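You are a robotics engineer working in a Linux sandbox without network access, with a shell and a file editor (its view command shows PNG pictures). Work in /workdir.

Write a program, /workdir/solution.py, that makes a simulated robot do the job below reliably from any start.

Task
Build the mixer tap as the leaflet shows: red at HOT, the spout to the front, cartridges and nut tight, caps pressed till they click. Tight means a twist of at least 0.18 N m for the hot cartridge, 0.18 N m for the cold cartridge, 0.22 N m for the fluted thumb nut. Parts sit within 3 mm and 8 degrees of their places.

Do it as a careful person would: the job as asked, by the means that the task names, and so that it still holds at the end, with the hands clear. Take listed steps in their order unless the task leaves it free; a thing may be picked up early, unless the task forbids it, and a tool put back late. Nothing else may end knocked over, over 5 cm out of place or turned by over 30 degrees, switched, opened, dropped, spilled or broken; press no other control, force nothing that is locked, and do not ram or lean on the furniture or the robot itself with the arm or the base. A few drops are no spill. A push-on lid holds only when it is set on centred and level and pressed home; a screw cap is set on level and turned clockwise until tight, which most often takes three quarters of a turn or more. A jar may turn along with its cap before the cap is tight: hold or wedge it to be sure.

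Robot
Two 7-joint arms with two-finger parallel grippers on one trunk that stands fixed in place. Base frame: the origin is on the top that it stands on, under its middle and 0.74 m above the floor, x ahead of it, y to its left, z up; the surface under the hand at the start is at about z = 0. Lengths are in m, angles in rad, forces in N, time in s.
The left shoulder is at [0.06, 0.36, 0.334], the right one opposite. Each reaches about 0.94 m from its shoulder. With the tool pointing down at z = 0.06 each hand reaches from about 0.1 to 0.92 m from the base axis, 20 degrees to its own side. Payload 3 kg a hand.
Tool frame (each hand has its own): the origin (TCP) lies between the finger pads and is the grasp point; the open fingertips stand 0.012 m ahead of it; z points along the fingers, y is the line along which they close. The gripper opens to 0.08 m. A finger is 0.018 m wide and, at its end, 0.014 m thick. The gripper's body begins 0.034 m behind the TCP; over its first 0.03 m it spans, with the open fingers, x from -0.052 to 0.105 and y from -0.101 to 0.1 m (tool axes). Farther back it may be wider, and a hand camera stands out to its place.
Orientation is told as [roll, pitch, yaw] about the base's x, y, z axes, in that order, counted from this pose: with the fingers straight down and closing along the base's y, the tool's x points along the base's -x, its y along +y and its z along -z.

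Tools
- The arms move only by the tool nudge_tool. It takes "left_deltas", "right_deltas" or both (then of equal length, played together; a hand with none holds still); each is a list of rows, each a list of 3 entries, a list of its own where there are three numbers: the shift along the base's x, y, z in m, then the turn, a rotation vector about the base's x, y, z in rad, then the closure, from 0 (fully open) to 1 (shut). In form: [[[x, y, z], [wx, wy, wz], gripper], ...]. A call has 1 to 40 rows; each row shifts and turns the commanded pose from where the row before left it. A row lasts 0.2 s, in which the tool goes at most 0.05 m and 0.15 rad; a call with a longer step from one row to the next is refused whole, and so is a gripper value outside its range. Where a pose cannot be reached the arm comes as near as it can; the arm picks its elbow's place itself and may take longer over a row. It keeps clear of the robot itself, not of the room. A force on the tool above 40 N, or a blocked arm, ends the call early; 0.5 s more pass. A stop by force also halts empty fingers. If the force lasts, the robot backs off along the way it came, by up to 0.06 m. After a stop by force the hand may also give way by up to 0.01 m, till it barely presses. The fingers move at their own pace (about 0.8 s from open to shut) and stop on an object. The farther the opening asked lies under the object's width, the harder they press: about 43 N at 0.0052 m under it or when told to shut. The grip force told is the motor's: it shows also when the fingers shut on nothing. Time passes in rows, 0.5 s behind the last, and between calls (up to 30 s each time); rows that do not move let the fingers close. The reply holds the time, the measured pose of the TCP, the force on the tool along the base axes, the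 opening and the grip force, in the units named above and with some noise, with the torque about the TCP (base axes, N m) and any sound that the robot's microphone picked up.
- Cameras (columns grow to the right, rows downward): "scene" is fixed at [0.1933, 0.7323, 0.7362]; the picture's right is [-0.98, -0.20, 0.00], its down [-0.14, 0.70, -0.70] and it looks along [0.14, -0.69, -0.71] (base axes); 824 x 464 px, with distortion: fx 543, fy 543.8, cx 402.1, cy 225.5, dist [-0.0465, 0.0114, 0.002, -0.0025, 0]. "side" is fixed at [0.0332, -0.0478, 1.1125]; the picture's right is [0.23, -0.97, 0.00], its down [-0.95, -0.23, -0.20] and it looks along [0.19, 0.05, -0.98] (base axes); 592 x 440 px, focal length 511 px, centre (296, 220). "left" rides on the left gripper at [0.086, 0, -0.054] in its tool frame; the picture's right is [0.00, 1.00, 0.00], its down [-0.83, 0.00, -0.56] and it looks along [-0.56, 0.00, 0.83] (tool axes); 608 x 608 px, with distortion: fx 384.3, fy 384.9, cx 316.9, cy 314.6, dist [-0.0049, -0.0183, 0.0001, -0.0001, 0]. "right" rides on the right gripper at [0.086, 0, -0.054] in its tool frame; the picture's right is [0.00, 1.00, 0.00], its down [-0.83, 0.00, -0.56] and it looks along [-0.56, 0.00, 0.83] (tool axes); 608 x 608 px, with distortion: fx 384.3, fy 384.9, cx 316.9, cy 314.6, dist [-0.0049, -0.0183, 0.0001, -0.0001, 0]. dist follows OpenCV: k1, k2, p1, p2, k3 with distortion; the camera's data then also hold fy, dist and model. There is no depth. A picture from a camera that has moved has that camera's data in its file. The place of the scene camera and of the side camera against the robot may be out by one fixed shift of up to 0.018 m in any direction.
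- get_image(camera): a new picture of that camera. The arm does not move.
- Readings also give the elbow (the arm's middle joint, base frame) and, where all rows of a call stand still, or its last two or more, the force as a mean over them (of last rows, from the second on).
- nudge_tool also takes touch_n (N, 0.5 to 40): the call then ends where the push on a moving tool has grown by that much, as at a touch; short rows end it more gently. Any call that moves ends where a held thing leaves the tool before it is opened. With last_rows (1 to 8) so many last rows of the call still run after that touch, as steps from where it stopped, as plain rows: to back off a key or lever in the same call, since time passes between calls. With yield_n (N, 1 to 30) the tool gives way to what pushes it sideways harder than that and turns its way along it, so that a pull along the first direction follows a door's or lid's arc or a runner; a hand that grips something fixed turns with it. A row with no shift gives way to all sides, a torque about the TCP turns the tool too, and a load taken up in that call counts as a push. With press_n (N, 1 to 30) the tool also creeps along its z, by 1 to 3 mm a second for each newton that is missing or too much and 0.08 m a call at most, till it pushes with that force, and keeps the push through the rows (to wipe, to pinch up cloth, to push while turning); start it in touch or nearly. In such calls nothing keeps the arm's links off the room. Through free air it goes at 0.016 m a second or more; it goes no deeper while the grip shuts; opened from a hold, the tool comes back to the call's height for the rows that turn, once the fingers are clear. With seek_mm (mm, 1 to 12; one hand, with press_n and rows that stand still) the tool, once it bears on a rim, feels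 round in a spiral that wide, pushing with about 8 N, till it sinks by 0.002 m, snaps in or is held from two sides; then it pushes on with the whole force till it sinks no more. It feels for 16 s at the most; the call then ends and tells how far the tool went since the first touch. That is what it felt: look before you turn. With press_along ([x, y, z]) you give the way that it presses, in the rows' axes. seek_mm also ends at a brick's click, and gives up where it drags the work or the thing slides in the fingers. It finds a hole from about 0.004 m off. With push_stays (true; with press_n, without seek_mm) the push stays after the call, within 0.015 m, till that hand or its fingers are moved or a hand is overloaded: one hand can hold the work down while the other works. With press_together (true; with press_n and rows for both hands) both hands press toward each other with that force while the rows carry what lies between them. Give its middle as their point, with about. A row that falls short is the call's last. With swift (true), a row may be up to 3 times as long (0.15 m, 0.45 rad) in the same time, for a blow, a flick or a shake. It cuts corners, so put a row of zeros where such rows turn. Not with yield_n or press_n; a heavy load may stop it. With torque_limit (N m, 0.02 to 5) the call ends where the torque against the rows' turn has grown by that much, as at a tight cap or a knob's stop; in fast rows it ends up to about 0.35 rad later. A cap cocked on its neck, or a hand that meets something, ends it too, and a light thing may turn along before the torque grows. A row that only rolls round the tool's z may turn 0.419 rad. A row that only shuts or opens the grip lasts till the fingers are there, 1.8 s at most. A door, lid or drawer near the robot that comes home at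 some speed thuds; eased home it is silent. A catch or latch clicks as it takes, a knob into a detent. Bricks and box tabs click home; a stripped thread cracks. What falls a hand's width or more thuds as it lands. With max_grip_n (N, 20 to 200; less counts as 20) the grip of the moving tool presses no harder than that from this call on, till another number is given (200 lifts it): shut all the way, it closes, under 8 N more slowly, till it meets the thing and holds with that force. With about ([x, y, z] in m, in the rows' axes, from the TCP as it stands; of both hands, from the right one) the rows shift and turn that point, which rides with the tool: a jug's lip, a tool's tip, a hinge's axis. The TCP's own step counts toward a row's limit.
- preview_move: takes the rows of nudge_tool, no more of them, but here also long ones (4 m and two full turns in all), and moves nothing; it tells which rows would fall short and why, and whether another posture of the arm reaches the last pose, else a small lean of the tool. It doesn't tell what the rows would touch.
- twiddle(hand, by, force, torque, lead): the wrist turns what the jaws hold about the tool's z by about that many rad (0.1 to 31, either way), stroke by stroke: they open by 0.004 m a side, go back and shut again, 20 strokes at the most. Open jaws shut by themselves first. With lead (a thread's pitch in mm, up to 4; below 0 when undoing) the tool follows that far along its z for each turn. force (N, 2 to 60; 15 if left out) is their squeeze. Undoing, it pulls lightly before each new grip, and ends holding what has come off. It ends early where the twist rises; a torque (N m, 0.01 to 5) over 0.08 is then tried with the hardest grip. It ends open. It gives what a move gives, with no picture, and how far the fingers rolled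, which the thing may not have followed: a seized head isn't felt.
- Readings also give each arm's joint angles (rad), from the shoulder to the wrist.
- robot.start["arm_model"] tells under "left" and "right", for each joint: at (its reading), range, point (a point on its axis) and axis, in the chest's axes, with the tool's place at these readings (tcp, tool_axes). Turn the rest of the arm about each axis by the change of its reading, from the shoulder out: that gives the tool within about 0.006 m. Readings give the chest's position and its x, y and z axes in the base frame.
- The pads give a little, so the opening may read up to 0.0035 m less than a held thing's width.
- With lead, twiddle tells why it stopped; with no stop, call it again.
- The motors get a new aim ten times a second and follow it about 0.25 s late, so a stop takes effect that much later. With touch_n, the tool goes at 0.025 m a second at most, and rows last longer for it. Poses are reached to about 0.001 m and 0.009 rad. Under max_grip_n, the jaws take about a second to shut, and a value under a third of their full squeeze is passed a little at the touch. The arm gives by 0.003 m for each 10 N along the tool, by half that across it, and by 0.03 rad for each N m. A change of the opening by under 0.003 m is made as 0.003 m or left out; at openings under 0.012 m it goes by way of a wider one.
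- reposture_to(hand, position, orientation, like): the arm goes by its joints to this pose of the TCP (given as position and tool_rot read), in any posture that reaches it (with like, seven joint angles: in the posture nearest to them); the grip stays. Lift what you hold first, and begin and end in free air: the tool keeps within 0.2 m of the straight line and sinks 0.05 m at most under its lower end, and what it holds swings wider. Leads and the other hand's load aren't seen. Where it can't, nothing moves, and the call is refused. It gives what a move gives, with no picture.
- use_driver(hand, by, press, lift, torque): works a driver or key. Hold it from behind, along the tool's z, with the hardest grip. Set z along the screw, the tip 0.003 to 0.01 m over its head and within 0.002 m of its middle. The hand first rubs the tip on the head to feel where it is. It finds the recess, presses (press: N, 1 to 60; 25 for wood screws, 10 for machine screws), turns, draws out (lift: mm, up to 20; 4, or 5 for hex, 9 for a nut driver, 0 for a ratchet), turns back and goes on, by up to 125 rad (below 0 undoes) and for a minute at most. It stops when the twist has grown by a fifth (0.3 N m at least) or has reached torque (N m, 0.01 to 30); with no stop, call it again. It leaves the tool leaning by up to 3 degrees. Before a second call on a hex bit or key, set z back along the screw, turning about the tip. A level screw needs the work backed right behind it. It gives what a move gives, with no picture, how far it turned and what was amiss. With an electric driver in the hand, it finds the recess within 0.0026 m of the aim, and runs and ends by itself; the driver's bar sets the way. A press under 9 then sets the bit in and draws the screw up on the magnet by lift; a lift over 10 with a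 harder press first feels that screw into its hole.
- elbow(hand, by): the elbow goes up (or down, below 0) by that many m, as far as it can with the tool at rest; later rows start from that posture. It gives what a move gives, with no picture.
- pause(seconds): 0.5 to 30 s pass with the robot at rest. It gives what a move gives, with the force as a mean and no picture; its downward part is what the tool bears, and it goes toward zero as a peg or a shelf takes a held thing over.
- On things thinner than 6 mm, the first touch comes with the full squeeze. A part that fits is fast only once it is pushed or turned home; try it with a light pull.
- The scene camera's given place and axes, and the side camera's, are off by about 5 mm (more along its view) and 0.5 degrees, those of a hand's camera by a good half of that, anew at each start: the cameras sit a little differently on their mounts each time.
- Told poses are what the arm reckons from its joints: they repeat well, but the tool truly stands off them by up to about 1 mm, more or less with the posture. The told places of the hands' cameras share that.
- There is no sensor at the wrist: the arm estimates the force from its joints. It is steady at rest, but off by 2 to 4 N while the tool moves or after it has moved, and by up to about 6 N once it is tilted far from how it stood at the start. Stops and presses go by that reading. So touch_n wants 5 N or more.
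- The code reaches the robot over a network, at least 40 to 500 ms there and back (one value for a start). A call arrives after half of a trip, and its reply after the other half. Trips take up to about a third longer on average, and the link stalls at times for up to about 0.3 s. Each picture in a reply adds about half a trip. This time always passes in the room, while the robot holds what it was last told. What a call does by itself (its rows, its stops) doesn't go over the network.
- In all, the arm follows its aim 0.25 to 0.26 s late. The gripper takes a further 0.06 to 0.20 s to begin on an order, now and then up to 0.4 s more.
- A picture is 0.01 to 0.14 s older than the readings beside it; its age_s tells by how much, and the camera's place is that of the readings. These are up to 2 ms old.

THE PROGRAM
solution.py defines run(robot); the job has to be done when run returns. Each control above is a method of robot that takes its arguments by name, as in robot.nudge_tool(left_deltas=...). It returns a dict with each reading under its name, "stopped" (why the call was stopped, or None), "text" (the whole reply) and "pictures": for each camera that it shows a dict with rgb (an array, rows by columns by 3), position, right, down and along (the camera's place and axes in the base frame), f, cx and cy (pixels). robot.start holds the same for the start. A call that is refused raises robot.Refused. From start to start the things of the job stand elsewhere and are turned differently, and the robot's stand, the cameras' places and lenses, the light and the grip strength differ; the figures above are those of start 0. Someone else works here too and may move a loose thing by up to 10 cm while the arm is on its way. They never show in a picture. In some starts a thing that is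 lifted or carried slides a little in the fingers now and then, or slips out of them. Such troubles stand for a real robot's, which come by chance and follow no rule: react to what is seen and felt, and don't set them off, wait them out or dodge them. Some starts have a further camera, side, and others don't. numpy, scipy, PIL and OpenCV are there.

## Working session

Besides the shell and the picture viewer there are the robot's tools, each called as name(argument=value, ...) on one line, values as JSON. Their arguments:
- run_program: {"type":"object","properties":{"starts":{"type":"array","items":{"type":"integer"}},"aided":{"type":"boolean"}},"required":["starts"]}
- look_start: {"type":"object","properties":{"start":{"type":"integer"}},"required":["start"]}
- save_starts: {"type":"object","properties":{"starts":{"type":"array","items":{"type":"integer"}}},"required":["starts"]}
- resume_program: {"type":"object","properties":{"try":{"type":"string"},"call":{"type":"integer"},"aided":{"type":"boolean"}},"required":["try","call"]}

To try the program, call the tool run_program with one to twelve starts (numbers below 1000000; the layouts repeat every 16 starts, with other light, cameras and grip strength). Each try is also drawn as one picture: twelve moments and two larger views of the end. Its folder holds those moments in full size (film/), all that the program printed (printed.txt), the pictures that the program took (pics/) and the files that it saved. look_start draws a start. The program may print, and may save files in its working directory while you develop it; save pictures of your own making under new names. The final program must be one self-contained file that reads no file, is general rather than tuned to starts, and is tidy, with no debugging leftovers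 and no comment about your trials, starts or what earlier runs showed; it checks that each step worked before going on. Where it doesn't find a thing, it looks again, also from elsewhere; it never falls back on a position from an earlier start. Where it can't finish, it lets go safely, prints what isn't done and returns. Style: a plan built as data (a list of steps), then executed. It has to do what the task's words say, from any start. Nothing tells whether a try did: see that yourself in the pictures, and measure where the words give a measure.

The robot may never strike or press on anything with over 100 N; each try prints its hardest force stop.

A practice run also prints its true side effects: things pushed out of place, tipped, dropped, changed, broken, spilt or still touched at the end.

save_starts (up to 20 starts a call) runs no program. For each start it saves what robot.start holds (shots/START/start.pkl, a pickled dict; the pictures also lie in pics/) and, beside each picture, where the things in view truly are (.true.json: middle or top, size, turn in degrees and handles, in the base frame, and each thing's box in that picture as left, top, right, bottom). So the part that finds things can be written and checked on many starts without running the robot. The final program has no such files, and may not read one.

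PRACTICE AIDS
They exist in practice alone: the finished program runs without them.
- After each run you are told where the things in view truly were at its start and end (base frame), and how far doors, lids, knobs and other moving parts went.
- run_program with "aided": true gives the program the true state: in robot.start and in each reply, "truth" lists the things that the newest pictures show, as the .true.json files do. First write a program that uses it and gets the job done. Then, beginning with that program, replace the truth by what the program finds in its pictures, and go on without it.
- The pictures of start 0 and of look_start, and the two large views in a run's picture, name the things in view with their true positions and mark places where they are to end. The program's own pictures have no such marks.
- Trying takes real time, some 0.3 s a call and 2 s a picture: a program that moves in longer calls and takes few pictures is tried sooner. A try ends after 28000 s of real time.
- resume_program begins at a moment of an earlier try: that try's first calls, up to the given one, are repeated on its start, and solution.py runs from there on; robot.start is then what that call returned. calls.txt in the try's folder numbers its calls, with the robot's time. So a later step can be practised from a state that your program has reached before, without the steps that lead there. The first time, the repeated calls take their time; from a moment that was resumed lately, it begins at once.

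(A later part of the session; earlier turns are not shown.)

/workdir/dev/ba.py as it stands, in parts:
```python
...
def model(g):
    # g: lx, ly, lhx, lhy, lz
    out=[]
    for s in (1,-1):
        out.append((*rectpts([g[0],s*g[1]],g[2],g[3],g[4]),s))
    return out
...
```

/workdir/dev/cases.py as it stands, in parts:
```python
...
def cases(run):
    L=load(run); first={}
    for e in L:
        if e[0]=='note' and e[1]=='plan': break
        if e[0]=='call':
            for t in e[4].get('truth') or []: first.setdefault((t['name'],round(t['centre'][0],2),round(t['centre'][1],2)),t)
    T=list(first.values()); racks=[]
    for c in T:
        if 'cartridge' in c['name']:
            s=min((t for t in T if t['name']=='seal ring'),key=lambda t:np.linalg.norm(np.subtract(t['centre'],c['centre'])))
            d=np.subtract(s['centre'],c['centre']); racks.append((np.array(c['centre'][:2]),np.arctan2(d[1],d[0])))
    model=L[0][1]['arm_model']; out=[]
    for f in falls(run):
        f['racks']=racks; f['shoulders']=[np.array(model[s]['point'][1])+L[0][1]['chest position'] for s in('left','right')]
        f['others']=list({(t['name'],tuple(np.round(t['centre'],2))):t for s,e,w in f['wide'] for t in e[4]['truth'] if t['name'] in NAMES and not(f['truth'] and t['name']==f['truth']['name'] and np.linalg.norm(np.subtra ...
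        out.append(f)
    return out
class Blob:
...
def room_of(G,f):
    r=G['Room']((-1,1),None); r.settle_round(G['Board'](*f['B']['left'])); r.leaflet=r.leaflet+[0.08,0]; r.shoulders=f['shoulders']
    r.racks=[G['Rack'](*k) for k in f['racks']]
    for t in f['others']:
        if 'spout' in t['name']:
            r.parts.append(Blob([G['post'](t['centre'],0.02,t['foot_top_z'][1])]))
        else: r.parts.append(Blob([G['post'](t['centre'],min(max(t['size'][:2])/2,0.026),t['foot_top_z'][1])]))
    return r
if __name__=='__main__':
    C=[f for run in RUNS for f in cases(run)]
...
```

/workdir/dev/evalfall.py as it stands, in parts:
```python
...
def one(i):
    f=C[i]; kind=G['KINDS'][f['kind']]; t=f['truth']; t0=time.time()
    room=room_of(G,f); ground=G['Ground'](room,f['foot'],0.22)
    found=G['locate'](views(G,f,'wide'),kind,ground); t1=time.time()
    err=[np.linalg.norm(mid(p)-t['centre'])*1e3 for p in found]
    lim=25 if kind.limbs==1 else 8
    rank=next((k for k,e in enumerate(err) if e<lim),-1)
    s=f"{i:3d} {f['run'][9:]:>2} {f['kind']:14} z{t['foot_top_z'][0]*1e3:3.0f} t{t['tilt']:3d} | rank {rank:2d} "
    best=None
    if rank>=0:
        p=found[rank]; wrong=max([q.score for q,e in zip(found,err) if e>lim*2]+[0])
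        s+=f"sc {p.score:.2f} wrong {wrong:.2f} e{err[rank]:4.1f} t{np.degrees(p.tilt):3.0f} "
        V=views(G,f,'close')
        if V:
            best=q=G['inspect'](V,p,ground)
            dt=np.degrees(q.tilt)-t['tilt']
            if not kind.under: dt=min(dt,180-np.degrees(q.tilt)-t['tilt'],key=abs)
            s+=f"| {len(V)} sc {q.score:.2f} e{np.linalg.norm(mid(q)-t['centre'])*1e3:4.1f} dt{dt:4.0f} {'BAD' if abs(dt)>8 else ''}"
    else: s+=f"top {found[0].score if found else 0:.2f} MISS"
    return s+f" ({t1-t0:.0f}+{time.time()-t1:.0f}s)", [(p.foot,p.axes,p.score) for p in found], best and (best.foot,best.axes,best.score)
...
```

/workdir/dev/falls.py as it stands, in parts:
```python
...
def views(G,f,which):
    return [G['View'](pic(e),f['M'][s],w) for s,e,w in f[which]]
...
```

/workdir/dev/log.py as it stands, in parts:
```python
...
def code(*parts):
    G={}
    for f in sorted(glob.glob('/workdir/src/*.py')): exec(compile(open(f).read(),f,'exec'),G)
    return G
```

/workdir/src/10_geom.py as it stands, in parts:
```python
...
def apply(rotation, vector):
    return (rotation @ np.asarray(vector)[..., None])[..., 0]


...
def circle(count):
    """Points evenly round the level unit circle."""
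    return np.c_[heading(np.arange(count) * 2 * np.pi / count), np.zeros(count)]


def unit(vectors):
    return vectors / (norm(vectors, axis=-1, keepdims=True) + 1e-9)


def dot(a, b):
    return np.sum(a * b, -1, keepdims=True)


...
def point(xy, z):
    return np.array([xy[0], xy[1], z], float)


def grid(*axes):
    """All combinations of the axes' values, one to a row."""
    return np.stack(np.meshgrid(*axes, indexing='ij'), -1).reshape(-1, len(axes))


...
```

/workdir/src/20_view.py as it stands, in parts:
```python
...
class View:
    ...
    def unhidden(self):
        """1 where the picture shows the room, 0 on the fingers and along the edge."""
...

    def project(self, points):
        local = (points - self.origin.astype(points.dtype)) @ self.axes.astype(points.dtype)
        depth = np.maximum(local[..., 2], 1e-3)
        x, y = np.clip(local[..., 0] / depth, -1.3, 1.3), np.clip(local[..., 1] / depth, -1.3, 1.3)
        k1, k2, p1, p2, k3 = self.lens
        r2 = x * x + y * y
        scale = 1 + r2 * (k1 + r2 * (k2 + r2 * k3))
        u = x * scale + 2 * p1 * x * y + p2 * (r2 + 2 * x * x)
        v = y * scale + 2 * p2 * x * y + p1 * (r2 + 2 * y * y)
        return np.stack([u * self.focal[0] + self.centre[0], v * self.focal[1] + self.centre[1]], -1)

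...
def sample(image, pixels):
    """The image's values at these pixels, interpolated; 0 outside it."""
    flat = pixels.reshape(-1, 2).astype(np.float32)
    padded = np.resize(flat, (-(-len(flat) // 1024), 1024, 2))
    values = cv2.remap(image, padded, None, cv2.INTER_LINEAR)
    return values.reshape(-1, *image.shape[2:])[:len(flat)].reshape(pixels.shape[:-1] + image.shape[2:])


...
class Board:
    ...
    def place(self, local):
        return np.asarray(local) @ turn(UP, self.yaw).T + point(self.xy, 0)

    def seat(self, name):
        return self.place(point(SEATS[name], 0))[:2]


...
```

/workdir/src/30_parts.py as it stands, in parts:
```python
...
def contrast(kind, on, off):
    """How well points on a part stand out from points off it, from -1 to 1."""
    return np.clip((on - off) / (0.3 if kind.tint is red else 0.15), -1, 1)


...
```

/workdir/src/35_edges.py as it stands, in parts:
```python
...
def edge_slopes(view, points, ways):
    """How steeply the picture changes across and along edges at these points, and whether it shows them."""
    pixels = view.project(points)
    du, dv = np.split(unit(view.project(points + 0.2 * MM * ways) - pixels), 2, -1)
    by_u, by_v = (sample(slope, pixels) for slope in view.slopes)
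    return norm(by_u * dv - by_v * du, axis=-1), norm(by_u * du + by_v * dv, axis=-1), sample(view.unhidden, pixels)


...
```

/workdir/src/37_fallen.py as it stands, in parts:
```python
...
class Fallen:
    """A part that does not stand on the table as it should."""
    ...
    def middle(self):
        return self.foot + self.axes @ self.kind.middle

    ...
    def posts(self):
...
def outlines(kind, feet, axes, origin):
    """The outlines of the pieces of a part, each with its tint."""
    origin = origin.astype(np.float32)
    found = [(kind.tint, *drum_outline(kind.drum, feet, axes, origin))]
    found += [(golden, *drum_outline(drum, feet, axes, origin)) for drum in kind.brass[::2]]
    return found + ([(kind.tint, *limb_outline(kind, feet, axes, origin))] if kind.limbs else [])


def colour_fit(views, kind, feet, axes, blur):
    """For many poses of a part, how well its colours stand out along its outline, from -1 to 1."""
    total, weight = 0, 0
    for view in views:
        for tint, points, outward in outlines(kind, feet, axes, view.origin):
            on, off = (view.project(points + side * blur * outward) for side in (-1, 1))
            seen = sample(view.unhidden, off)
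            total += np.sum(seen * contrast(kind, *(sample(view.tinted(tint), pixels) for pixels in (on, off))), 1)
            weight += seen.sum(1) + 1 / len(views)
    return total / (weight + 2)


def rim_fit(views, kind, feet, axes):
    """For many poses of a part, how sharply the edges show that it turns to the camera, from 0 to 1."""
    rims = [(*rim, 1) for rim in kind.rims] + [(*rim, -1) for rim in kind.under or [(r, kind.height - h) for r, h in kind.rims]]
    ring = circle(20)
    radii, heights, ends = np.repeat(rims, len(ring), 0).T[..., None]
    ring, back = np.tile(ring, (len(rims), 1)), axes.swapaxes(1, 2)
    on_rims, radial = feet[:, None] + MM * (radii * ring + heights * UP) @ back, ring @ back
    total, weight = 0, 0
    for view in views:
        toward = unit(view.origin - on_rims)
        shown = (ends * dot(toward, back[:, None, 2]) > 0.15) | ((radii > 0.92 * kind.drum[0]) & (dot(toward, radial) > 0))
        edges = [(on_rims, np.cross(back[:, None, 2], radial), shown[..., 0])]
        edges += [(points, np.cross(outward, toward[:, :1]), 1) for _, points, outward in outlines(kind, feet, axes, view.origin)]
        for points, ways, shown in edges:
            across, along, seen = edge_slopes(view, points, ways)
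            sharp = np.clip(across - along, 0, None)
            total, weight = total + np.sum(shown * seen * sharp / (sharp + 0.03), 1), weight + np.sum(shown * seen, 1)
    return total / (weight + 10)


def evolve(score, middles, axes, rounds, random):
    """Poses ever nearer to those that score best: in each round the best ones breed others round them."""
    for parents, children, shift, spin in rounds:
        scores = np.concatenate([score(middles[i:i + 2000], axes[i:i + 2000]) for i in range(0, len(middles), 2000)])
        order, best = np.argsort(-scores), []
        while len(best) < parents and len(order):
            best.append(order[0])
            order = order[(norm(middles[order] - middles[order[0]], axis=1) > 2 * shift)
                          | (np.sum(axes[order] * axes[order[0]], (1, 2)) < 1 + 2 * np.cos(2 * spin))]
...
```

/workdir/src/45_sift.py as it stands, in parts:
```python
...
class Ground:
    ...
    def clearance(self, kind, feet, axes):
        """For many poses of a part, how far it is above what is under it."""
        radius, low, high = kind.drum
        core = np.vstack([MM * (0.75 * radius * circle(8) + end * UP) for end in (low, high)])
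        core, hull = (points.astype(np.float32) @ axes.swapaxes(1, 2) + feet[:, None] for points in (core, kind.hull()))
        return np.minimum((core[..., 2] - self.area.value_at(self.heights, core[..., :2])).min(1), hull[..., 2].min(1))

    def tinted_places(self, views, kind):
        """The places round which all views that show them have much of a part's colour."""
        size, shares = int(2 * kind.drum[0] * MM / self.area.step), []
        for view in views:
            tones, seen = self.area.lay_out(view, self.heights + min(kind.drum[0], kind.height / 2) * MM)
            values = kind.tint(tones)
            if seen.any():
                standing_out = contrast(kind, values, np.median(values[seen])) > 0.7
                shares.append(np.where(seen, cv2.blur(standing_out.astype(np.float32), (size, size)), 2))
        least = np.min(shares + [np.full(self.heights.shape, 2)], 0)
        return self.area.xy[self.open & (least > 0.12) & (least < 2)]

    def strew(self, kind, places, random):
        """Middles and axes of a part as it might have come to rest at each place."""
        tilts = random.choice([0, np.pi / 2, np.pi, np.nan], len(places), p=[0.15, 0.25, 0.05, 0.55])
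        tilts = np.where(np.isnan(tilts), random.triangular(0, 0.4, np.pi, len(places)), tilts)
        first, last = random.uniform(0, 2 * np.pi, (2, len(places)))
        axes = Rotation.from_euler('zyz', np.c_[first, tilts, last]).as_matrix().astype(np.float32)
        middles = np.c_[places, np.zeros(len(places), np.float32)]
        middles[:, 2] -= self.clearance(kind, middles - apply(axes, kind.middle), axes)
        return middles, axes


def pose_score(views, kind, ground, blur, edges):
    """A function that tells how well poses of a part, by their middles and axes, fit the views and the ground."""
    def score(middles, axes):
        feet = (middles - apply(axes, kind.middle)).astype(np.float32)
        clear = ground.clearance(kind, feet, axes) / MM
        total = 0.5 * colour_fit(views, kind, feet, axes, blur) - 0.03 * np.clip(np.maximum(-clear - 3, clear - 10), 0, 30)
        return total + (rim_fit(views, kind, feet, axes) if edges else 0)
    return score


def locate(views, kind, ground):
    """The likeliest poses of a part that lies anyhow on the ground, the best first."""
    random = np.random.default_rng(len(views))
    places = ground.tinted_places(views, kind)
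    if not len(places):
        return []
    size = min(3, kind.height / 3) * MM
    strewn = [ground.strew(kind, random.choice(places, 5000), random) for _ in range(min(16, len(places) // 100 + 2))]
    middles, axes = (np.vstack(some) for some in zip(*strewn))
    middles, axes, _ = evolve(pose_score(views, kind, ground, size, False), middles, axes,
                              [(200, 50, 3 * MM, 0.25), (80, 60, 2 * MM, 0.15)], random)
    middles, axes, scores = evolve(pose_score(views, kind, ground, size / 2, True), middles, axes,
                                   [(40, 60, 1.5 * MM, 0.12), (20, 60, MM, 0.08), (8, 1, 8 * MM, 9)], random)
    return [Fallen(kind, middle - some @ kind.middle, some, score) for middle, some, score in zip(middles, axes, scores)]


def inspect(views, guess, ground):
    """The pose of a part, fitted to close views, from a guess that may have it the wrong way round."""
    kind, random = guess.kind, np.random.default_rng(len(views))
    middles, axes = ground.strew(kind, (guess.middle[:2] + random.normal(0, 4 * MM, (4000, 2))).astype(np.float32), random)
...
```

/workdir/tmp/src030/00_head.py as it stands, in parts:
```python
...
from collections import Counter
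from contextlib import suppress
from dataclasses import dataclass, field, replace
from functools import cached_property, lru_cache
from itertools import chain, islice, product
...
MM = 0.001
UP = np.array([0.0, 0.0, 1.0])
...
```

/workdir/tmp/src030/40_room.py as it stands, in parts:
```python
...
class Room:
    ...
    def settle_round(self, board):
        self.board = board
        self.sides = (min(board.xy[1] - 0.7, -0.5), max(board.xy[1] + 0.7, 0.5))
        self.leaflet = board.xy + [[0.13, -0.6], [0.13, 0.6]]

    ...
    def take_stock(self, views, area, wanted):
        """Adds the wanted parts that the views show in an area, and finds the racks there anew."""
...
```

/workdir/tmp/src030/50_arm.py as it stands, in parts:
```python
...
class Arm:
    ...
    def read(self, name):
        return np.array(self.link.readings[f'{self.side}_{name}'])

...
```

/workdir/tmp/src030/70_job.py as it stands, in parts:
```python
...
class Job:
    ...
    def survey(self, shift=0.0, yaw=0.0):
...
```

View /workdir/tmp/a.png

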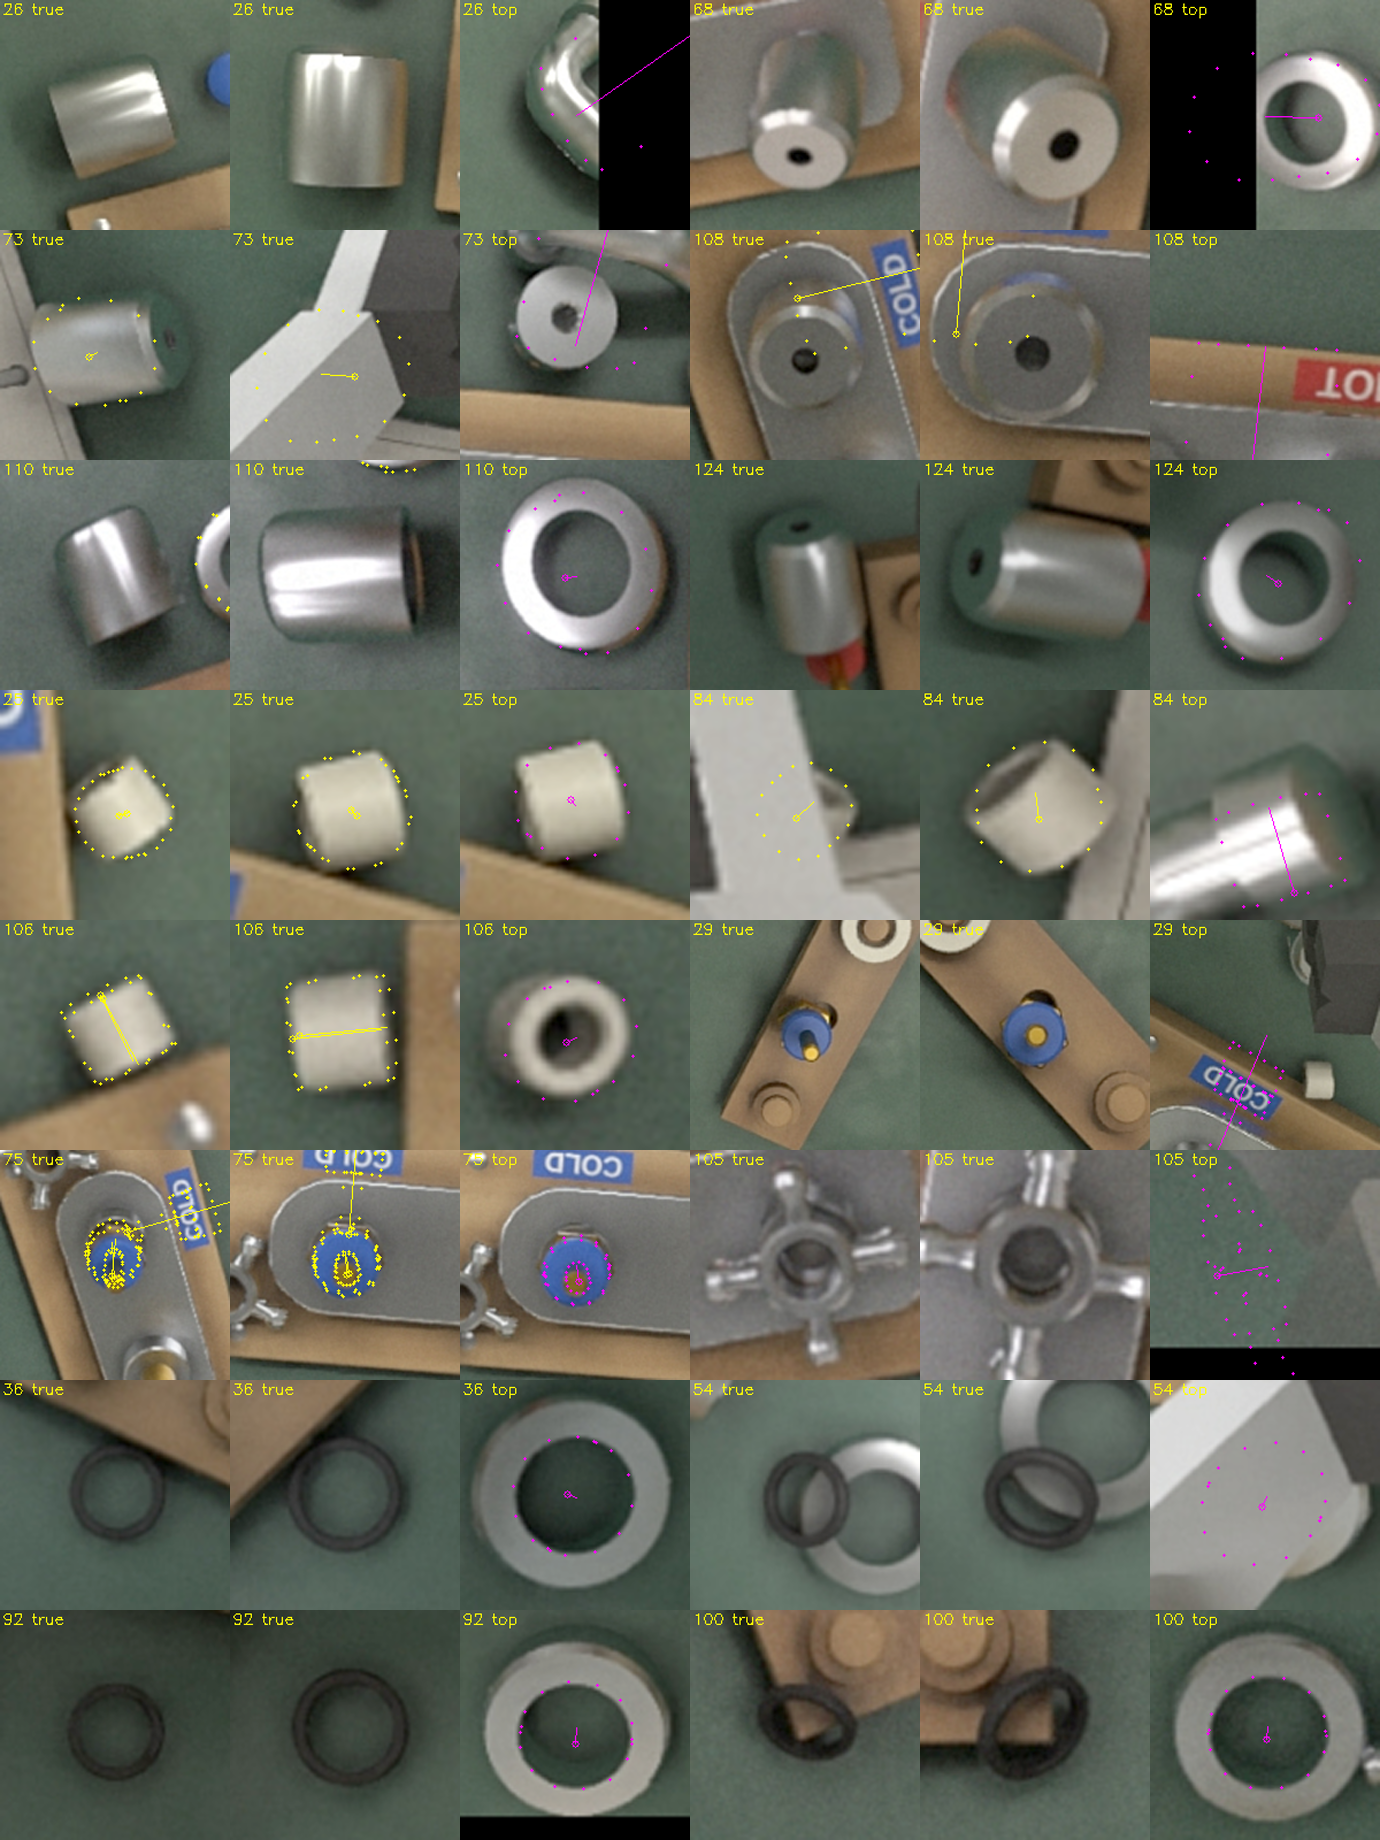

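```bash
cd /workdir && python - <<'E'
p='/workdir/src/37_fallen.py'; s=open(p).read()
old=s[s.index('def colour_fit'):]
new='''def colour_fit(views, kind, feet, axes, blur):
    """For many poses of a part, how well its colours stand out along its outline, from -1 to 1."""
    total, weight = 0, 0
    for view in views:
        for tint, points, outward in outlines(kind, feet, axes, view.origin):
            on, off = (view.project(points + side * blur * outward) for side in (-1, 1))
            seen = sample(view.unhidden, (on + off) / 2)
            total += np.sum(seen * contrast(kind, *(sample(view.tinted(tint), pixels) for pixels in (on, off))), 1)
            weight += np.sum(0.6 * seen + 0.4, 1)
    return total / weight


def rim_fit(views, kind, feet, axes):
    """For many poses of a part, how sharply the edges show that it turns to the camera, from 0 to 1."""
    rims = [(*rim, 1) for rim in kind.rims] + [(*rim, -1) for rim in kind.under or [(r, kind.height - h) for r, h in kind.rims]]
    ring = circle(20)
    radii, heights, ends = np.repeat(rims, len(ring), 0).T[..., None]
    ring, back = np.tile(ring, (len(rims), 1)), axes.swapaxes(1, 2)
    on_rims, radial = feet[:, None] + MM * (radii * ring + heights * UP) @ back, ring @ back
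    total, weight = 0, 0
    for view in views:
        toward = unit(view.origin - on_rims)
        shown = (ends * dot(toward, back[:, None, 2]) > 0.15) | ((radii > 0.92 * kind.drum[0]) & (dot(toward, radial) > 0))
        edges = [(on_rims, np.cross(back[:, None, 2], radial), shown[..., 0])]
        edges += [(points, np.cross(outward, toward[:, :1]), 1) for _, points, outward in outlines(kind, feet, axes, view.origin)]
        for points, ways, shown in edges:
            across, along, seen = edge_slopes(view, points, ways)
            sharp = np.clip(across - along, 0, None)
            total += np.sum(shown * seen * sharp / (sharp + 0.03), 1)
            weight += np.sum(shown * (0.6 * seen + 0.4), 1)
    return total / (weight + 10)


def fittest(middles, axes, scores, count, crowd, shift, spin):
    """The numbers of the best poses that differ by so much, with no more than a crowd of them at one place."""
    order, best = np.argsort(-scores), []
    while len(best) < count and len(order):
        best.append(order[0])
        apart = norm(middles[order] - middles[order[0]], axis=1)
        turned = np.sum(axes[order] * axes[order[0]], (1, 2)) < 1 + 2 * np.cos(spin)
        crowded = np.sum(norm(middles[best] - middles[order[0]], axis=1) < 0.02) >= crowd
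        order = order[apart > 0.02 if crowded else (apart > shift) | turned]
    return best


def evolve(score, middles, axes, rounds, places, random):
    """Poses ever nearer to those that score best at some places: in each round the best breed others round them."""
    for parents, children, shift, spin in rounds:
        scores = np.concatenate([score(middles[i:i + 2000], axes[i:i + 2000]) for i in range(0, len(middles), 2000)])
        best = fittest(middles, axes, scores, parents, parents / places, 2 * shift, 2 * spin)
        sizes = np.sqrt(np.arange(children) / children)[:, None]
        middles = np.vstack(middles[best, None] + shift * sizes * random.normal(size=(len(best), children, 3)))
        spins = Rotation.from_rotvec(np.vstack(spin * sizes * random.normal(size=(len(best), children, 3))))
        axes = spins.as_matrix() @ np.repeat(axes[best], children, 0)
        middles, axes = middles.astype(np.float32), axes.astype(np.float32)
    return middles, axes, scores[best]


'''
open(p,'w').write(s.replace(old,new))
p='/workdir/src/20_view.py'; s=open(p).read()
s=s.replace('''    def project(self, points):
        local''','''    def masked(self, posts):
        """The same view, with what stands in these solids counted as hidden."""
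        view = copy(self)
        view.unhidden = self.unhidden.copy()
        for *ends, radius, top in posts:
            corners = [point(xy, z) + (radius + MM) * circle(12) for xy in np.reshape(ends, (2, 2)) for z in (0, top)]
            cv2.fillConvexPoly(view.unhidden, cv2.convexHull(self.project(np.vstack(corners)).astype(np.int32)), 0)
        return view

    def project(self, points):
        local''')
open(p,'w').write(s)
p='/workdir/src/00_head.py'; s=open(p).read()
s=s.replace("from contextlib import suppress\n","from contextlib import suppress\nfrom copy import copy\n")
open(p,'w').write(s)
p='/workdir/src/45_sift.py'; s=open(p).read()
old=s[s.index('    def strew'):]
new='''    def strew(self, kind, places, random):
        """Middles and axes of a part as it might have come to rest at each place."""
        count = len(places)
        tilts = random.choice([0, np.pi / 2, np.pi, np.nan], count, p=[0.15, 0.25, 0.05, 0.55])
        tilts = np.where(np.isnan(tilts), random.triangular(0, 0.4, np.pi, count), tilts) * random.choice([-1, 1], count)
        spins = random.normal(0, 0.2 if kind.limbs == 1 else np.pi, count)  # a long limb lies nearly level
        axes = Rotation.from_euler('zxz', np.c_[spins, tilts, random.uniform(-np.pi, np.pi, count)]).as_matrix()
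        middles, axes = np.c_[places, np.zeros(count)].astype(np.float32), axes.astype(np.float32)
        middles[:, 2] -= self.clearance(kind, middles - apply(axes, kind.middle), axes)
        return middles, axes


def pose_score(views, kind, ground, blur, edges):
    """A function that tells how well poses of a part, by their middles and axes, fit the views and the ground."""
    blur *= np.clip(min(kind.drum[0], kind.height) / 4, 1.8, 5) * MM

    def score(middles, axes):
        feet = (middles - apply(axes, kind.middle)).astype(np.float32)
        clear = ground.clearance(kind, feet, axes) / MM
        unlikely = 0.03 * np.clip(np.maximum(-clear - 2, clear - 8), 0, 30) + 0.04 * (axes[:, 2, 2] < -0.6)
        return 0.5 * colour_fit(views, kind, feet, axes, blur) + (edges and rim_fit(views, kind, feet, axes)) - unlikely
    return score


def locate(views, kind, ground):
    """The likeliest poses of a part that lies anyhow on the ground, the best first."""
    random = np.random.default_rng(len(views))
    places = ground.tinted_places(views, kind)
    if not len(places):
        return []
    strewn = [ground.strew(kind, random.choice(places, 5000), random) for _ in range(min(16, len(places) // 100 + 2))]
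    middles, axes = (np.vstack(some) for some in zip(*strewn))
    middles, axes, _ = evolve(pose_score(views, kind, ground, 1, False), middles, axes,
                              [(200, 50, 3 * MM, 0.25), (90, 60, 2 * MM, 0.15)], 6, random)
    middles, axes, scores = evolve(pose_score(views, kind, ground, 0.7, True), middles, axes,
                                   [(40, 60, 1.5 * MM, 0.12), (20, 60, MM, 0.08), (4, 1, MM, 0)], 4, random)
    return [Fallen(kind, middle - some @ kind.middle, some, score) for middle, some, score in zip(middles, axes, scores)]


def inspect(views, guess, ground):
    """The pose of a part, fitted to close views, from a guess that may have it the wrong way round."""
    kind, random = guess.kind, np.random.default_rng(len(views))
    middles, axes = ground.strew(kind, guess.middle[:2] + random.normal(0, 4 * MM, (8000, 2)), random)
    flipped = guess.axes @ Rotation.from_euler('zx', grid(np.arange(8) * np.pi / 4, [0, np.pi])).as_matrix()
    middles, axes = np.vstack([middles, np.tile(guess.middle, (16, 1))]), np.vstack([axes, flipped])
    middles, axes, _ = evolve(pose_score(views, kind, ground, 1, False), middles, axes, [(100, 50, 2 * MM, 0.15)], 1, random)
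    rounds = [(50, 60, MM, 0.1), (24, 80, 0.7 * MM, 0.06), (10, 100, 0.4 * MM, 0.04), (4, 100, 0.2 * MM, 0.02), (1, 1, MM, 0)]
    middles, axes, scores = evolve(pose_score(views, kind, ground, 0.6, True), middles, axes, rounds, 1, random)
    return Fallen(kind, middles[0] - axes[0] @ kind.middle, axes[0], scores[0])


'''
s=s.replace(old,new)
s=s.replace("shares.append(np.where(seen, cv2.blur(standing_out.astype(np.float32), (size, size)), 2))","shares.append(np.where(seen, cv2.blur((standing_out & seen).astype(np.float32), (size, size)), 2))")
open(p,'w').write(s)
E
python - <<'E'
# better known-things for the offline cases: survey result for nut / blue cap / spout
p='/workdir/dev/cases.py'; s=open(p).read()
s=s.replace("    model=L[0][1]['arm_model']; out=[]","""    model=L[0][1]['arm_model']; out=[]
    from data import survey
    G=code(); V,_,B=survey(run,G); V=V[:20]; room=G['Room']((-1,1),None); room.settle_round(B); room.leaflet=room.leaflet+[0.1,0]; room.shoulders=[np.array(model[s]['point'][1])+L[0][1]['chest position'] for s in('left','right')]
    room.take_stock([v for v in V if v.tag=='tile'],G['Area']([0.33,B.xy[1]],(0.36,0.66),1.5e-3),{k:k.count for k in G['KINDS'].values()})
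    known={p.kind.name:(p.foot,p.yaw) for p in room.parts if p.kind.name in('nut','blue cap','spout')}
    leaflet=G['find_leaflet']([v for v in V if v.tag=='tile'],B); print(run,list(known))""")
s=s.replace("        out.append(f)\n","""        f['leaflet']=leaflet
        if f['kind'] in known: known.pop(f['kind'])
        f['known']=dict(known)
        if f['kind']=='nut':
            ground=G['Ground'](room_of(G,f),f['foot'],0.22); p=G['locate']([v.masked([s for t in room_of(G,f).parts for s in t.posts()]) for v in views(G,f,'wide')],G['KINDS']['nut'],ground)[0]; known['nut']=(p.middle*[1,1,0],0)
        out.append(f)
""")
s=s.replace("r.leaflet=r.leaflet+[0.08,0]; r.shoulders","r.leaflet=f['leaflet']; r.shoulders")
s=s.replace("""        if 'spout' in t['name']:
            r.parts.append(Blob([G['post'](t['centre'],0.02,t['foot_top_z'][1])]))""","""        if 'spout' in t['name']:
            if 'spout' not in f['known']: r.parts.append(Blob([G['post'](t['centre'],0.07,0.001)]))""")
s=s.replace("    return r\n","    r.parts+=[G['Part'](G['KINDS'][k],*v) for k,v in f['known'].items()]\n    return r\n")
open(p,'w').write(s)
p='/workdir/dev/evalfall.py'; s=open(p).read()
s=s.replace("found=G['locate'](views(G,f,'wide'),kind,ground)","""mask=[s for t in room.parts for s in t.posts()]
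    onseat=min(np.linalg.norm(room.board.seat(k)-t['centre'][:2]) for k in G['SEATS'])<(0.06 if kind.limbs==1 and t['foot_top_z'][0]>0.03 else 0.02)
    if onseat: ground=G['Ground'](room,f['foot'],0.05)
    else: mask+=room.posts()[-7:]
    found=G['locate']([v.masked(mask) for v in views(G,f,'wide')],kind,ground)""")
s=s.replace("best=q=G['inspect'](V,p,ground)","best=q=G['inspect']([v.masked(mask) for v in V],p,ground)")
s=s.replace("| rank {rank:2d} \"","{'S' if onseat else ' '}| rank {rank:2d} \"")
open(p,'w').write(s)
E
export OMP_NUM_THREADS=1 OPENBLAS_NUM_THREADS=1; python dev/cases.py && time python dev/evalfall.py bell,bush,cartridge,handle,seal,spout; cp tmp/evalfall.pkl tmp/evalall.pkl
```

```text
031_start1 ['spout', 'nut', 'blue cap']
031_start3 ['spout', 'nut', 'blue cap']
031_start4 ['spout', 'nut', 'blue cap']
031_start6 ['spout', 'nut', 'blue cap']
031_start7 ['spout', 'nut', 'blue cap']
031_start8 ['spout', 'blue cap', 'nut']
031_start10 ['spout', 'blue cap', 'nut']
031_start14 ['spout', 'nut', 'blue cap']
126
  3  1 bell           z  0 t  0  | rank  0 sc 1.19 wrong 0.75 e 1.4 t  1 | 3 sc 1.19 e 2.3 dt   3  (4+1s)
 26  3 bell           z -8 t 90  | rank  0 sc 0.73 wrong 0.73 e 4.0 t168 | 3 sc 0.83 e 1.0 dt  -2  (4+1s)
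 32  4 bell           z  0 t  0  | rank  0 sc 1.20 wrong 0.68 e 1.8 t  2 | 3 sc 1.16 e 2.6 dt   1  (4+1s)
 46  6 bell           z  0 t  0  | rank  0 sc 1.12 wrong 0.76 e 2.5 t  4 | 3 sc 0.92 e 2.3 dt   2  (4+1s)
 68  7 bell           z 27 t 26 S| rank -1 top 0.77 MISS (3+0s)
 73  7 bell           z -8 t 90  | rank -1 top 0.67 MISS (4+0s)
 80  8 bell           z  0 t  0  | rank  0 sc 1.14 wrong 0.59 e 1.7 t  2 | 3 sc 1.13 e 3.1 dt   3  (3+1s)
 86  8 bell           z  0 t  0  | rank  0 sc 1.24 wrong 0.75 e 2.1 t  5 | 3 sc 0.96 e 2.9 dt   5  (3+1s)
108 10 bell           z 24 t  0 S| rank -1 top 0.80 MISS (3+0s)
110 10 bell           z -7 t 90  | rank -1 top 0.76 MISS (4+0s)
124 14 bell           z -5 t 90  | rank -1 top 0.80 MISS (3+0s)
  0  1 bush           z  0 t  0  | rank  0 sc 1.36 wrong 0.93 e 4.2 t 14 | 3 sc 1.36 e 0.9 dt   1  (3+1s)
 25  3 bush           z -3 t 90  | rank -1 top 1.15 MISS (3+0s)
 37  4 bush           z 10 t 88  | rank  0 sc 1.14 wrong 1.06 e 1.0 t 83 | 3 sc 1.18 e 0.7 dt   1  (3+1s)
 40  4 bush           z 21 t 90  | rank  0 sc 1.12 wrong 0.91 e 0.8 t 90 | 3 sc 1.04 e 0.9 dt   4  (3+1s)
 52  6 bush           z  0 t  0  | rank  0 sc 1.36 wrong 0.86 e 1.0 t  3 | 3 sc 1.35 e 0.8 dt   3  (3+1s)
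 72  7 bush           z  0 t  0  | rank  0 sc 1.36 wrong 0.97 e 1.3 t  6 | 3 sc 1.35 e 0.6 dt   3  (3+1s)
 83  8 bush           z -3 t 90  | rank  0 sc 1.14 wrong 1.03 e 1.2 t108 | 3 sc 1.22 e 0.4 dt   2  (3+1s)
 84  8 bush           z -2 t 90  | rank  1 sc 0.92 wrong 0.96 e 4.9 t 93 | 3 sc 1.14 e 1.3 dt   1  (3+1s)
104 10 bush           z  0 t180  | rank  0 sc 1.35 wrong 1.01 e 2.0 t  2 | 3 sc 1.30 e 0.8 dt  -2  (3+1s)
106 10 bush           z -3 t 90  | rank  0 sc 1.21 wrong 1.00 e 1.7 t 82 | 3 sc 1.11 e 1.1 dt  -1  (3+1s)
112 14 bush           z  0 t  0  | rank  0 sc 1.34 wrong 1.01 e 2.3 t 13 | 3 sc 1.35 e 1.4 dt   3  (3+1s)
113 14 bush           z  0 t 90  | rank  0 sc 1.19 wrong 1.04 e 2.0 t 23 | 3 sc 1.14 e 0.6 dt   5  (3+1s)
 18  3 hot cartridge  z-12 t111  | rank  0 sc 0.84 wrong 0.60 e 3.6 t107 | 3 sc 0.87 e 3.2 dt   2  (4+2s)
 29  3 cold cartridge z 16 t  0  | rank -1 top 0.73 MISS (3+0s)
 42  4 hot cartridge  z 45 t  0 S| rank -1 top 0.86 MISS (2+0s)
 45  4 cold cartridge z-12 t108  | rank  0 sc 0.88 wrong 0.68 e 2.5 t 87 | 3 sc 0.79 e 2.9 dt  -3  (3+2s)
 56  6 cold cartridge z -6 t 90  | rank  0 sc 0.93 wrong 0.67 e 2.1 t 74 | 3 sc 1.02 e 1.8 dt  -1  (3+2s)
 75  7 cold cartridge z 45 t  0 S| rank -1 top 0.66 MISS (3+0s)
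 91  8 hot cartridge  z 16 t  0  | rank -1 top 0.97 MISS (4+0s)
 93  8 cold cartridge z -8 t 93  | rank  0 sc 0.82 wrong 0.57 e 0.8 t 86 | 3 sc 0.78 e 2.3 dt  -3  (3+2s)
 96 10 cold cartridge z -6 t 90  | rank  0 sc 1.04 wrong 0.60 e 3.1 t 93 | 3 sc 0.95 e 2.9 dt  -0  (2+2s)
103 10 hot cartridge  z -8 t 93  | rank  0 sc 0.88 wrong 0.54 e 3.2 t 88 | 3 sc 0.93 e 3.9 dt   2  (4+2s)
118 14 hot cartridge  z  0 t  0  | rank  0 sc 1.09 wrong 0.56 e 1.2 t  1 | 3 sc 1.11 e 0.3 dt   0  (5+2s)
  2  1 handle         z-11 t 26  | rank  0 sc 1.13 wrong 0.78 e 3.3 t 23 | 3 sc 1.03 e 3.6 dt  -2  (4+2s)
 27  3 handle         z  0 t  0  | rank  0 sc 1.18 wrong 0.85 e 0.9 t  5 | 2 sc 1.13 e 1.6 dt   3  (4+1s)
 30  3 handle         z  0 t  0  | rank  0 sc 1.17 wrong 0.70 e 2.5 t 10 | 3 sc 1.07 e 1.5 dt   3  (4+2s)
 31  4 handle         z  0 t  0  | rank  0 sc 1.09 wrong 0.79 e 0.8 t  3 | 3 sc 1.09 e 1.1 dt   1  (4+2s)
 51  6 handle         z  0 t  0  | rank  0 sc 1.06 wrong 0.84 e 1.6 t  5 | 3 sc 1.08 e 1.3 dt   3  (4+2s)
 67  7 handle         z  0 t  0  | rank  0 sc 1.07 wrong 0.73 e 1.7 t  2 | 3 sc 1.08 e 1.1 dt   4  (4+2s)
 69  7 handle         z 14 t  0  | rank  0 sc 1.02 wrong 0.81 e 2.5 t 15 | 3 sc 1.05 e 0.7 dt   2  (4+2s)
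 85  8 handle         z  0 t  0  | rank  0 sc 1.06 wrong 0.81 e 3.3 t  8 | 3 sc 1.06 e 1.9 dt   4  (4+2s)
 87  8 handle         z  0 t  0  | rank  0 sc 1.18 wrong 0.83 e 0.9 t  7 | 3 sc 1.14 e 1.1 dt   3  (4+2s)
102 10 handle         z  0 t  0  | rank  0 sc 1.06 wrong 0.73 e 1.6 t173 | 3 sc 1.06 e 2.4 dt   2  (4+2s)
105 10 handle         z 50 t  0 S| rank  0 sc 0.75 wrong 0.68 e 2.6 t 14 | 3 sc 0.75 e 0.6 dt   2  (4+2s)
111 14 handle         z  0 t  0  | rank  0 sc 1.04 wrong 0.81 e 4.6 t  6 | 3 sc 1.08 e 1.2 dt   4  (4+2s)
125 14 handle         z  0 t  0  | rank  0 sc 1.04 wrong 0.88 e 0.8 t  7 | 3 sc 1.05 e 1.9 dt   2  (4+2s)
 22  3 seal           z  0 t  0  | rank  0 sc 1.20 wrong 0.96 e 1.3 t  4 | 3 sc 1.23 e 0.6 dt   6  (3+1s)
 36  4 seal           z  0 t  0  | rank  3 sc 0.97 wrong 1.04 e 1.6 t  8 | 3 sc 1.02 e 2.4 dt  16 BAD (3+1s)
 38  4 seal           z  0 t  0  | rank  0 sc 1.18 wrong 1.00 e 1.5 t  9 | 3 sc 1.17 e 2.7 dt  10 BAD (3+1s)
 54  6 seal           z -4 t 34  | rank  1 sc 0.85 wrong 0.89 e 7.3 t 49 | 3 sc 0.86 e 2.4 dt  13 BAD (3+1s)
 57  6 seal           z  0 t180  | rank  0 sc 1.04 wrong 0.97 e 1.2 t  7 | 1 sc 1.06 e 1.6 dt  -6  (3+0s)
 65  7 seal           z 14 t 17  | rank  1 sc 1.03 wrong 1.04 e 0.9 t 21 | 3 sc 1.12 e 3.1 dt  -8  (4+1s)
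 74  7 seal           z  0 t180  | rank  0 sc 1.18 wrong 1.05 e 0.9 t  6 | 3 sc 1.20 e 0.5 dt  -3  (3+1s)
 77  8 seal           z 21 t  8  | rank  0 sc 1.25 wrong 1.00 e 2.5 t 19 | 3 sc 1.27 e 0.2 dt  -1  (3+1s)
 92  8 seal           z  0 t  0  | rank  0 sc 1.12 wrong 0.87 e 4.8 t 17 | 3 sc 1.18 e 1.4 dt  10 BAD (3+1s)
100 10 seal           z -5 t 52  | rank  0 sc 1.08 wrong 1.07 e 0.4 t 50 | 3 sc 1.09 e 2.6 dt  -4  (4+1s)
114 14 seal           z 46 t  0 S| rank  0 sc 1.23 wrong 0.80 e 1.6 t  5 | 3 sc 1.26 e 0.8 dt   3  (2+1s)
117 14 seal           z  0 t  0  | rank  0 sc 1.15 wrong 0.97 e 1.0 t 10 | 3 sc 1.16 e 0.9 dt   1  (3+1s)
 20  3 spout          z -8 t 90  | rank  0 sc 0.89 wrong 0.00 e14.9 t106 | 3 sc 1.01 e13.9 dt   2  (4+2s)
 43  4 spout          z -1 t 13  | rank  0 sc 1.07 wrong 0.00 e 7.8 t178 | 3 sc 1.06 e10.1 dt   0  (4+2s)
 49  6 spout          z -8 t 90  | rank  0 sc 0.72 wrong 0.59 e15.4 t119 | 3 sc 1.02 e13.7 dt   5  (4+2s)
 63  7 spout          z  0 t  0  | rank  0 sc 1.15 wrong 0.67 e12.6 t 11 | 3 sc 1.07 e 8.8 dt   1  (4+2s)
 82  8 spout          z-13 t 99  | rank  0 sc 0.71 wrong 0.64 e13.3 t 91 | 3 sc 0.91 e11.8 dt  -3  (5+2s)
109 10 spout          z 46 t 13 S| rank  0 sc 1.04 wrong 0.00 e 8.6 t  7 | 3 sc 0.78 e 4.9 dt  -4  (5+2s)
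119 14 spout          z -3 t 79  | rank  0 sc 0.80 wrong 0.66 e13.2 t 94 | 3 sc 0.82 e11.2 dt  -0  (5+2s)
real	2m40.495s
user	5m10.992s
sys	0m3.236s
```

```bash
cd /workdir && python dev/visfall.py 26,68,73,108,110,124,25,84,29,91,36,54,65,100 w evalall
```

```text
(no output)
```

View /workdir/tmp/a.png

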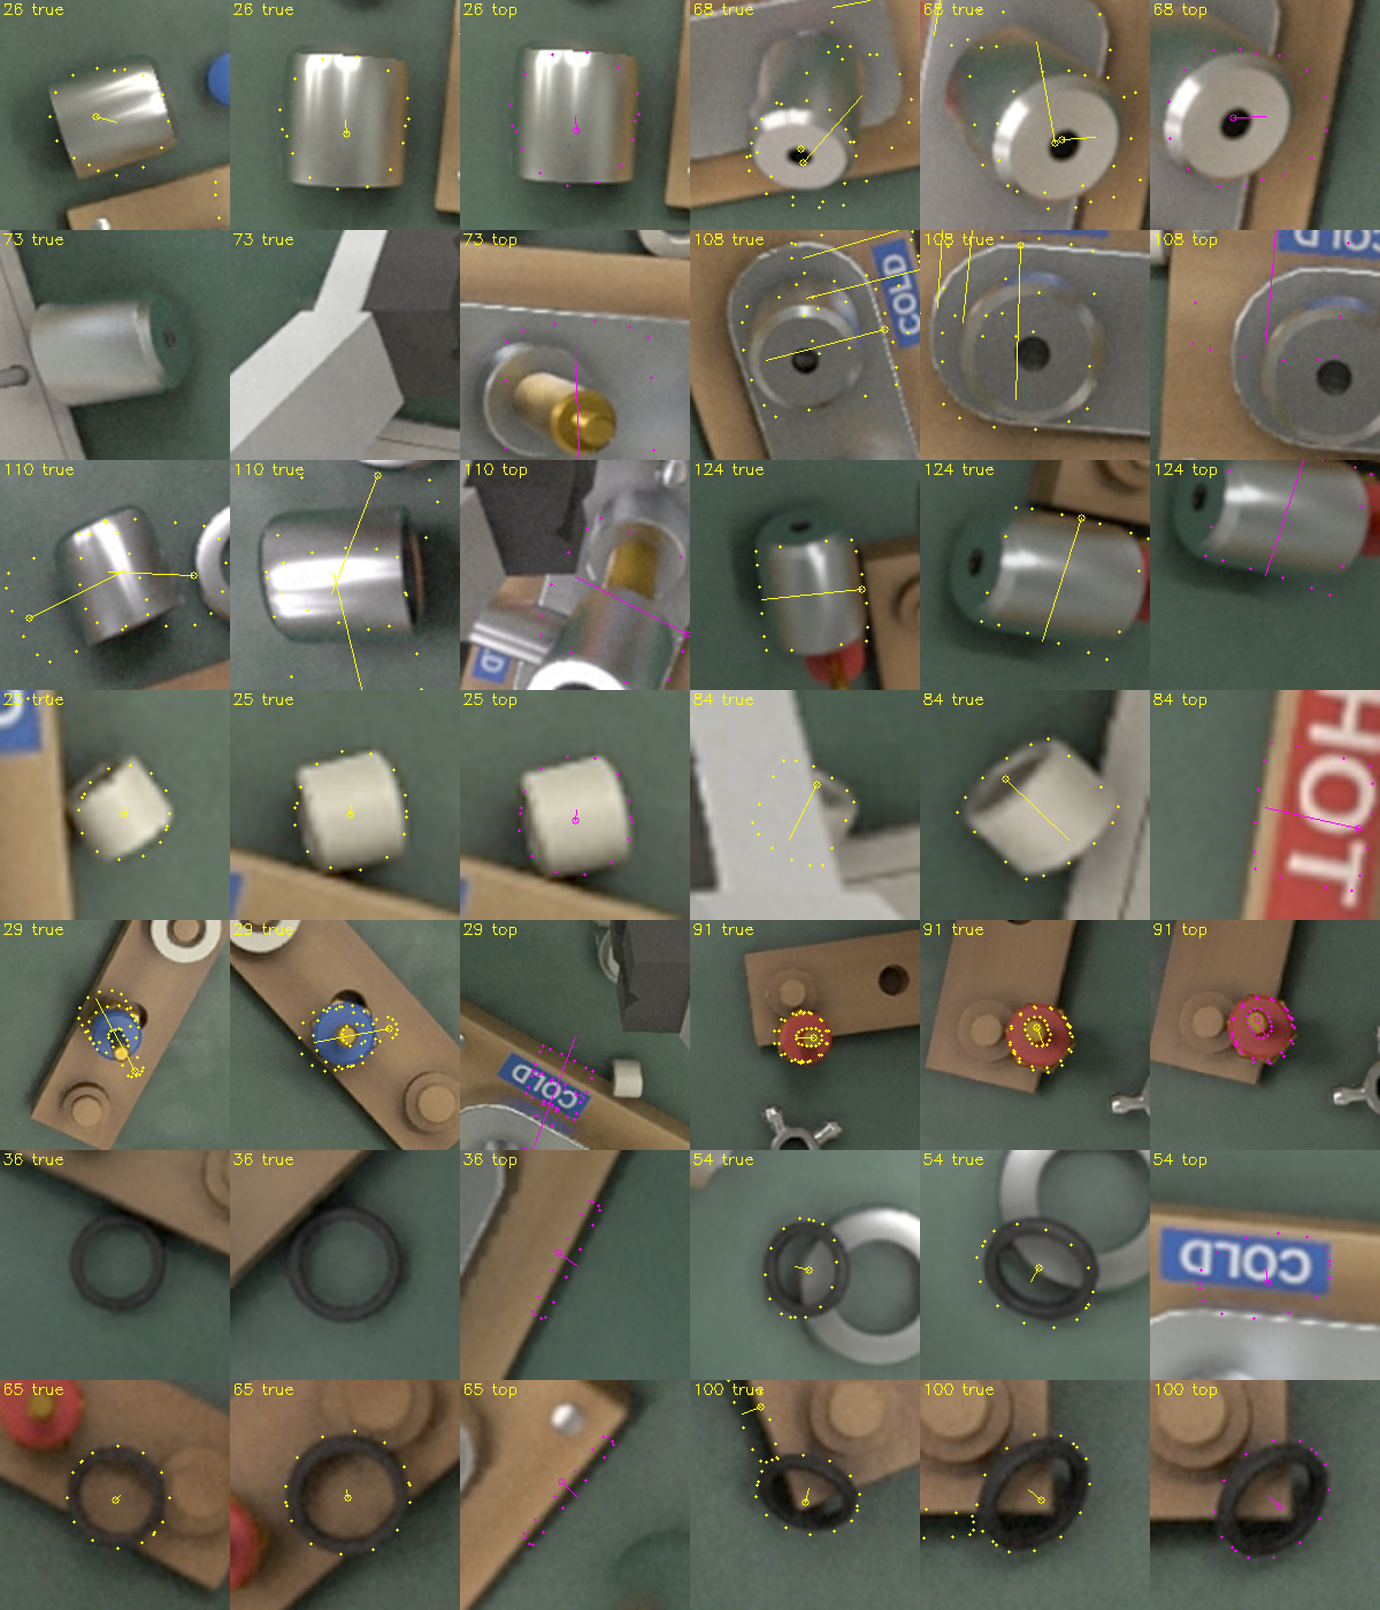

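```bash
cd /workdir && python dev/visfall.py 20,49,82,119,26,109,36,54 c evalall
```

```text
(no output)
```

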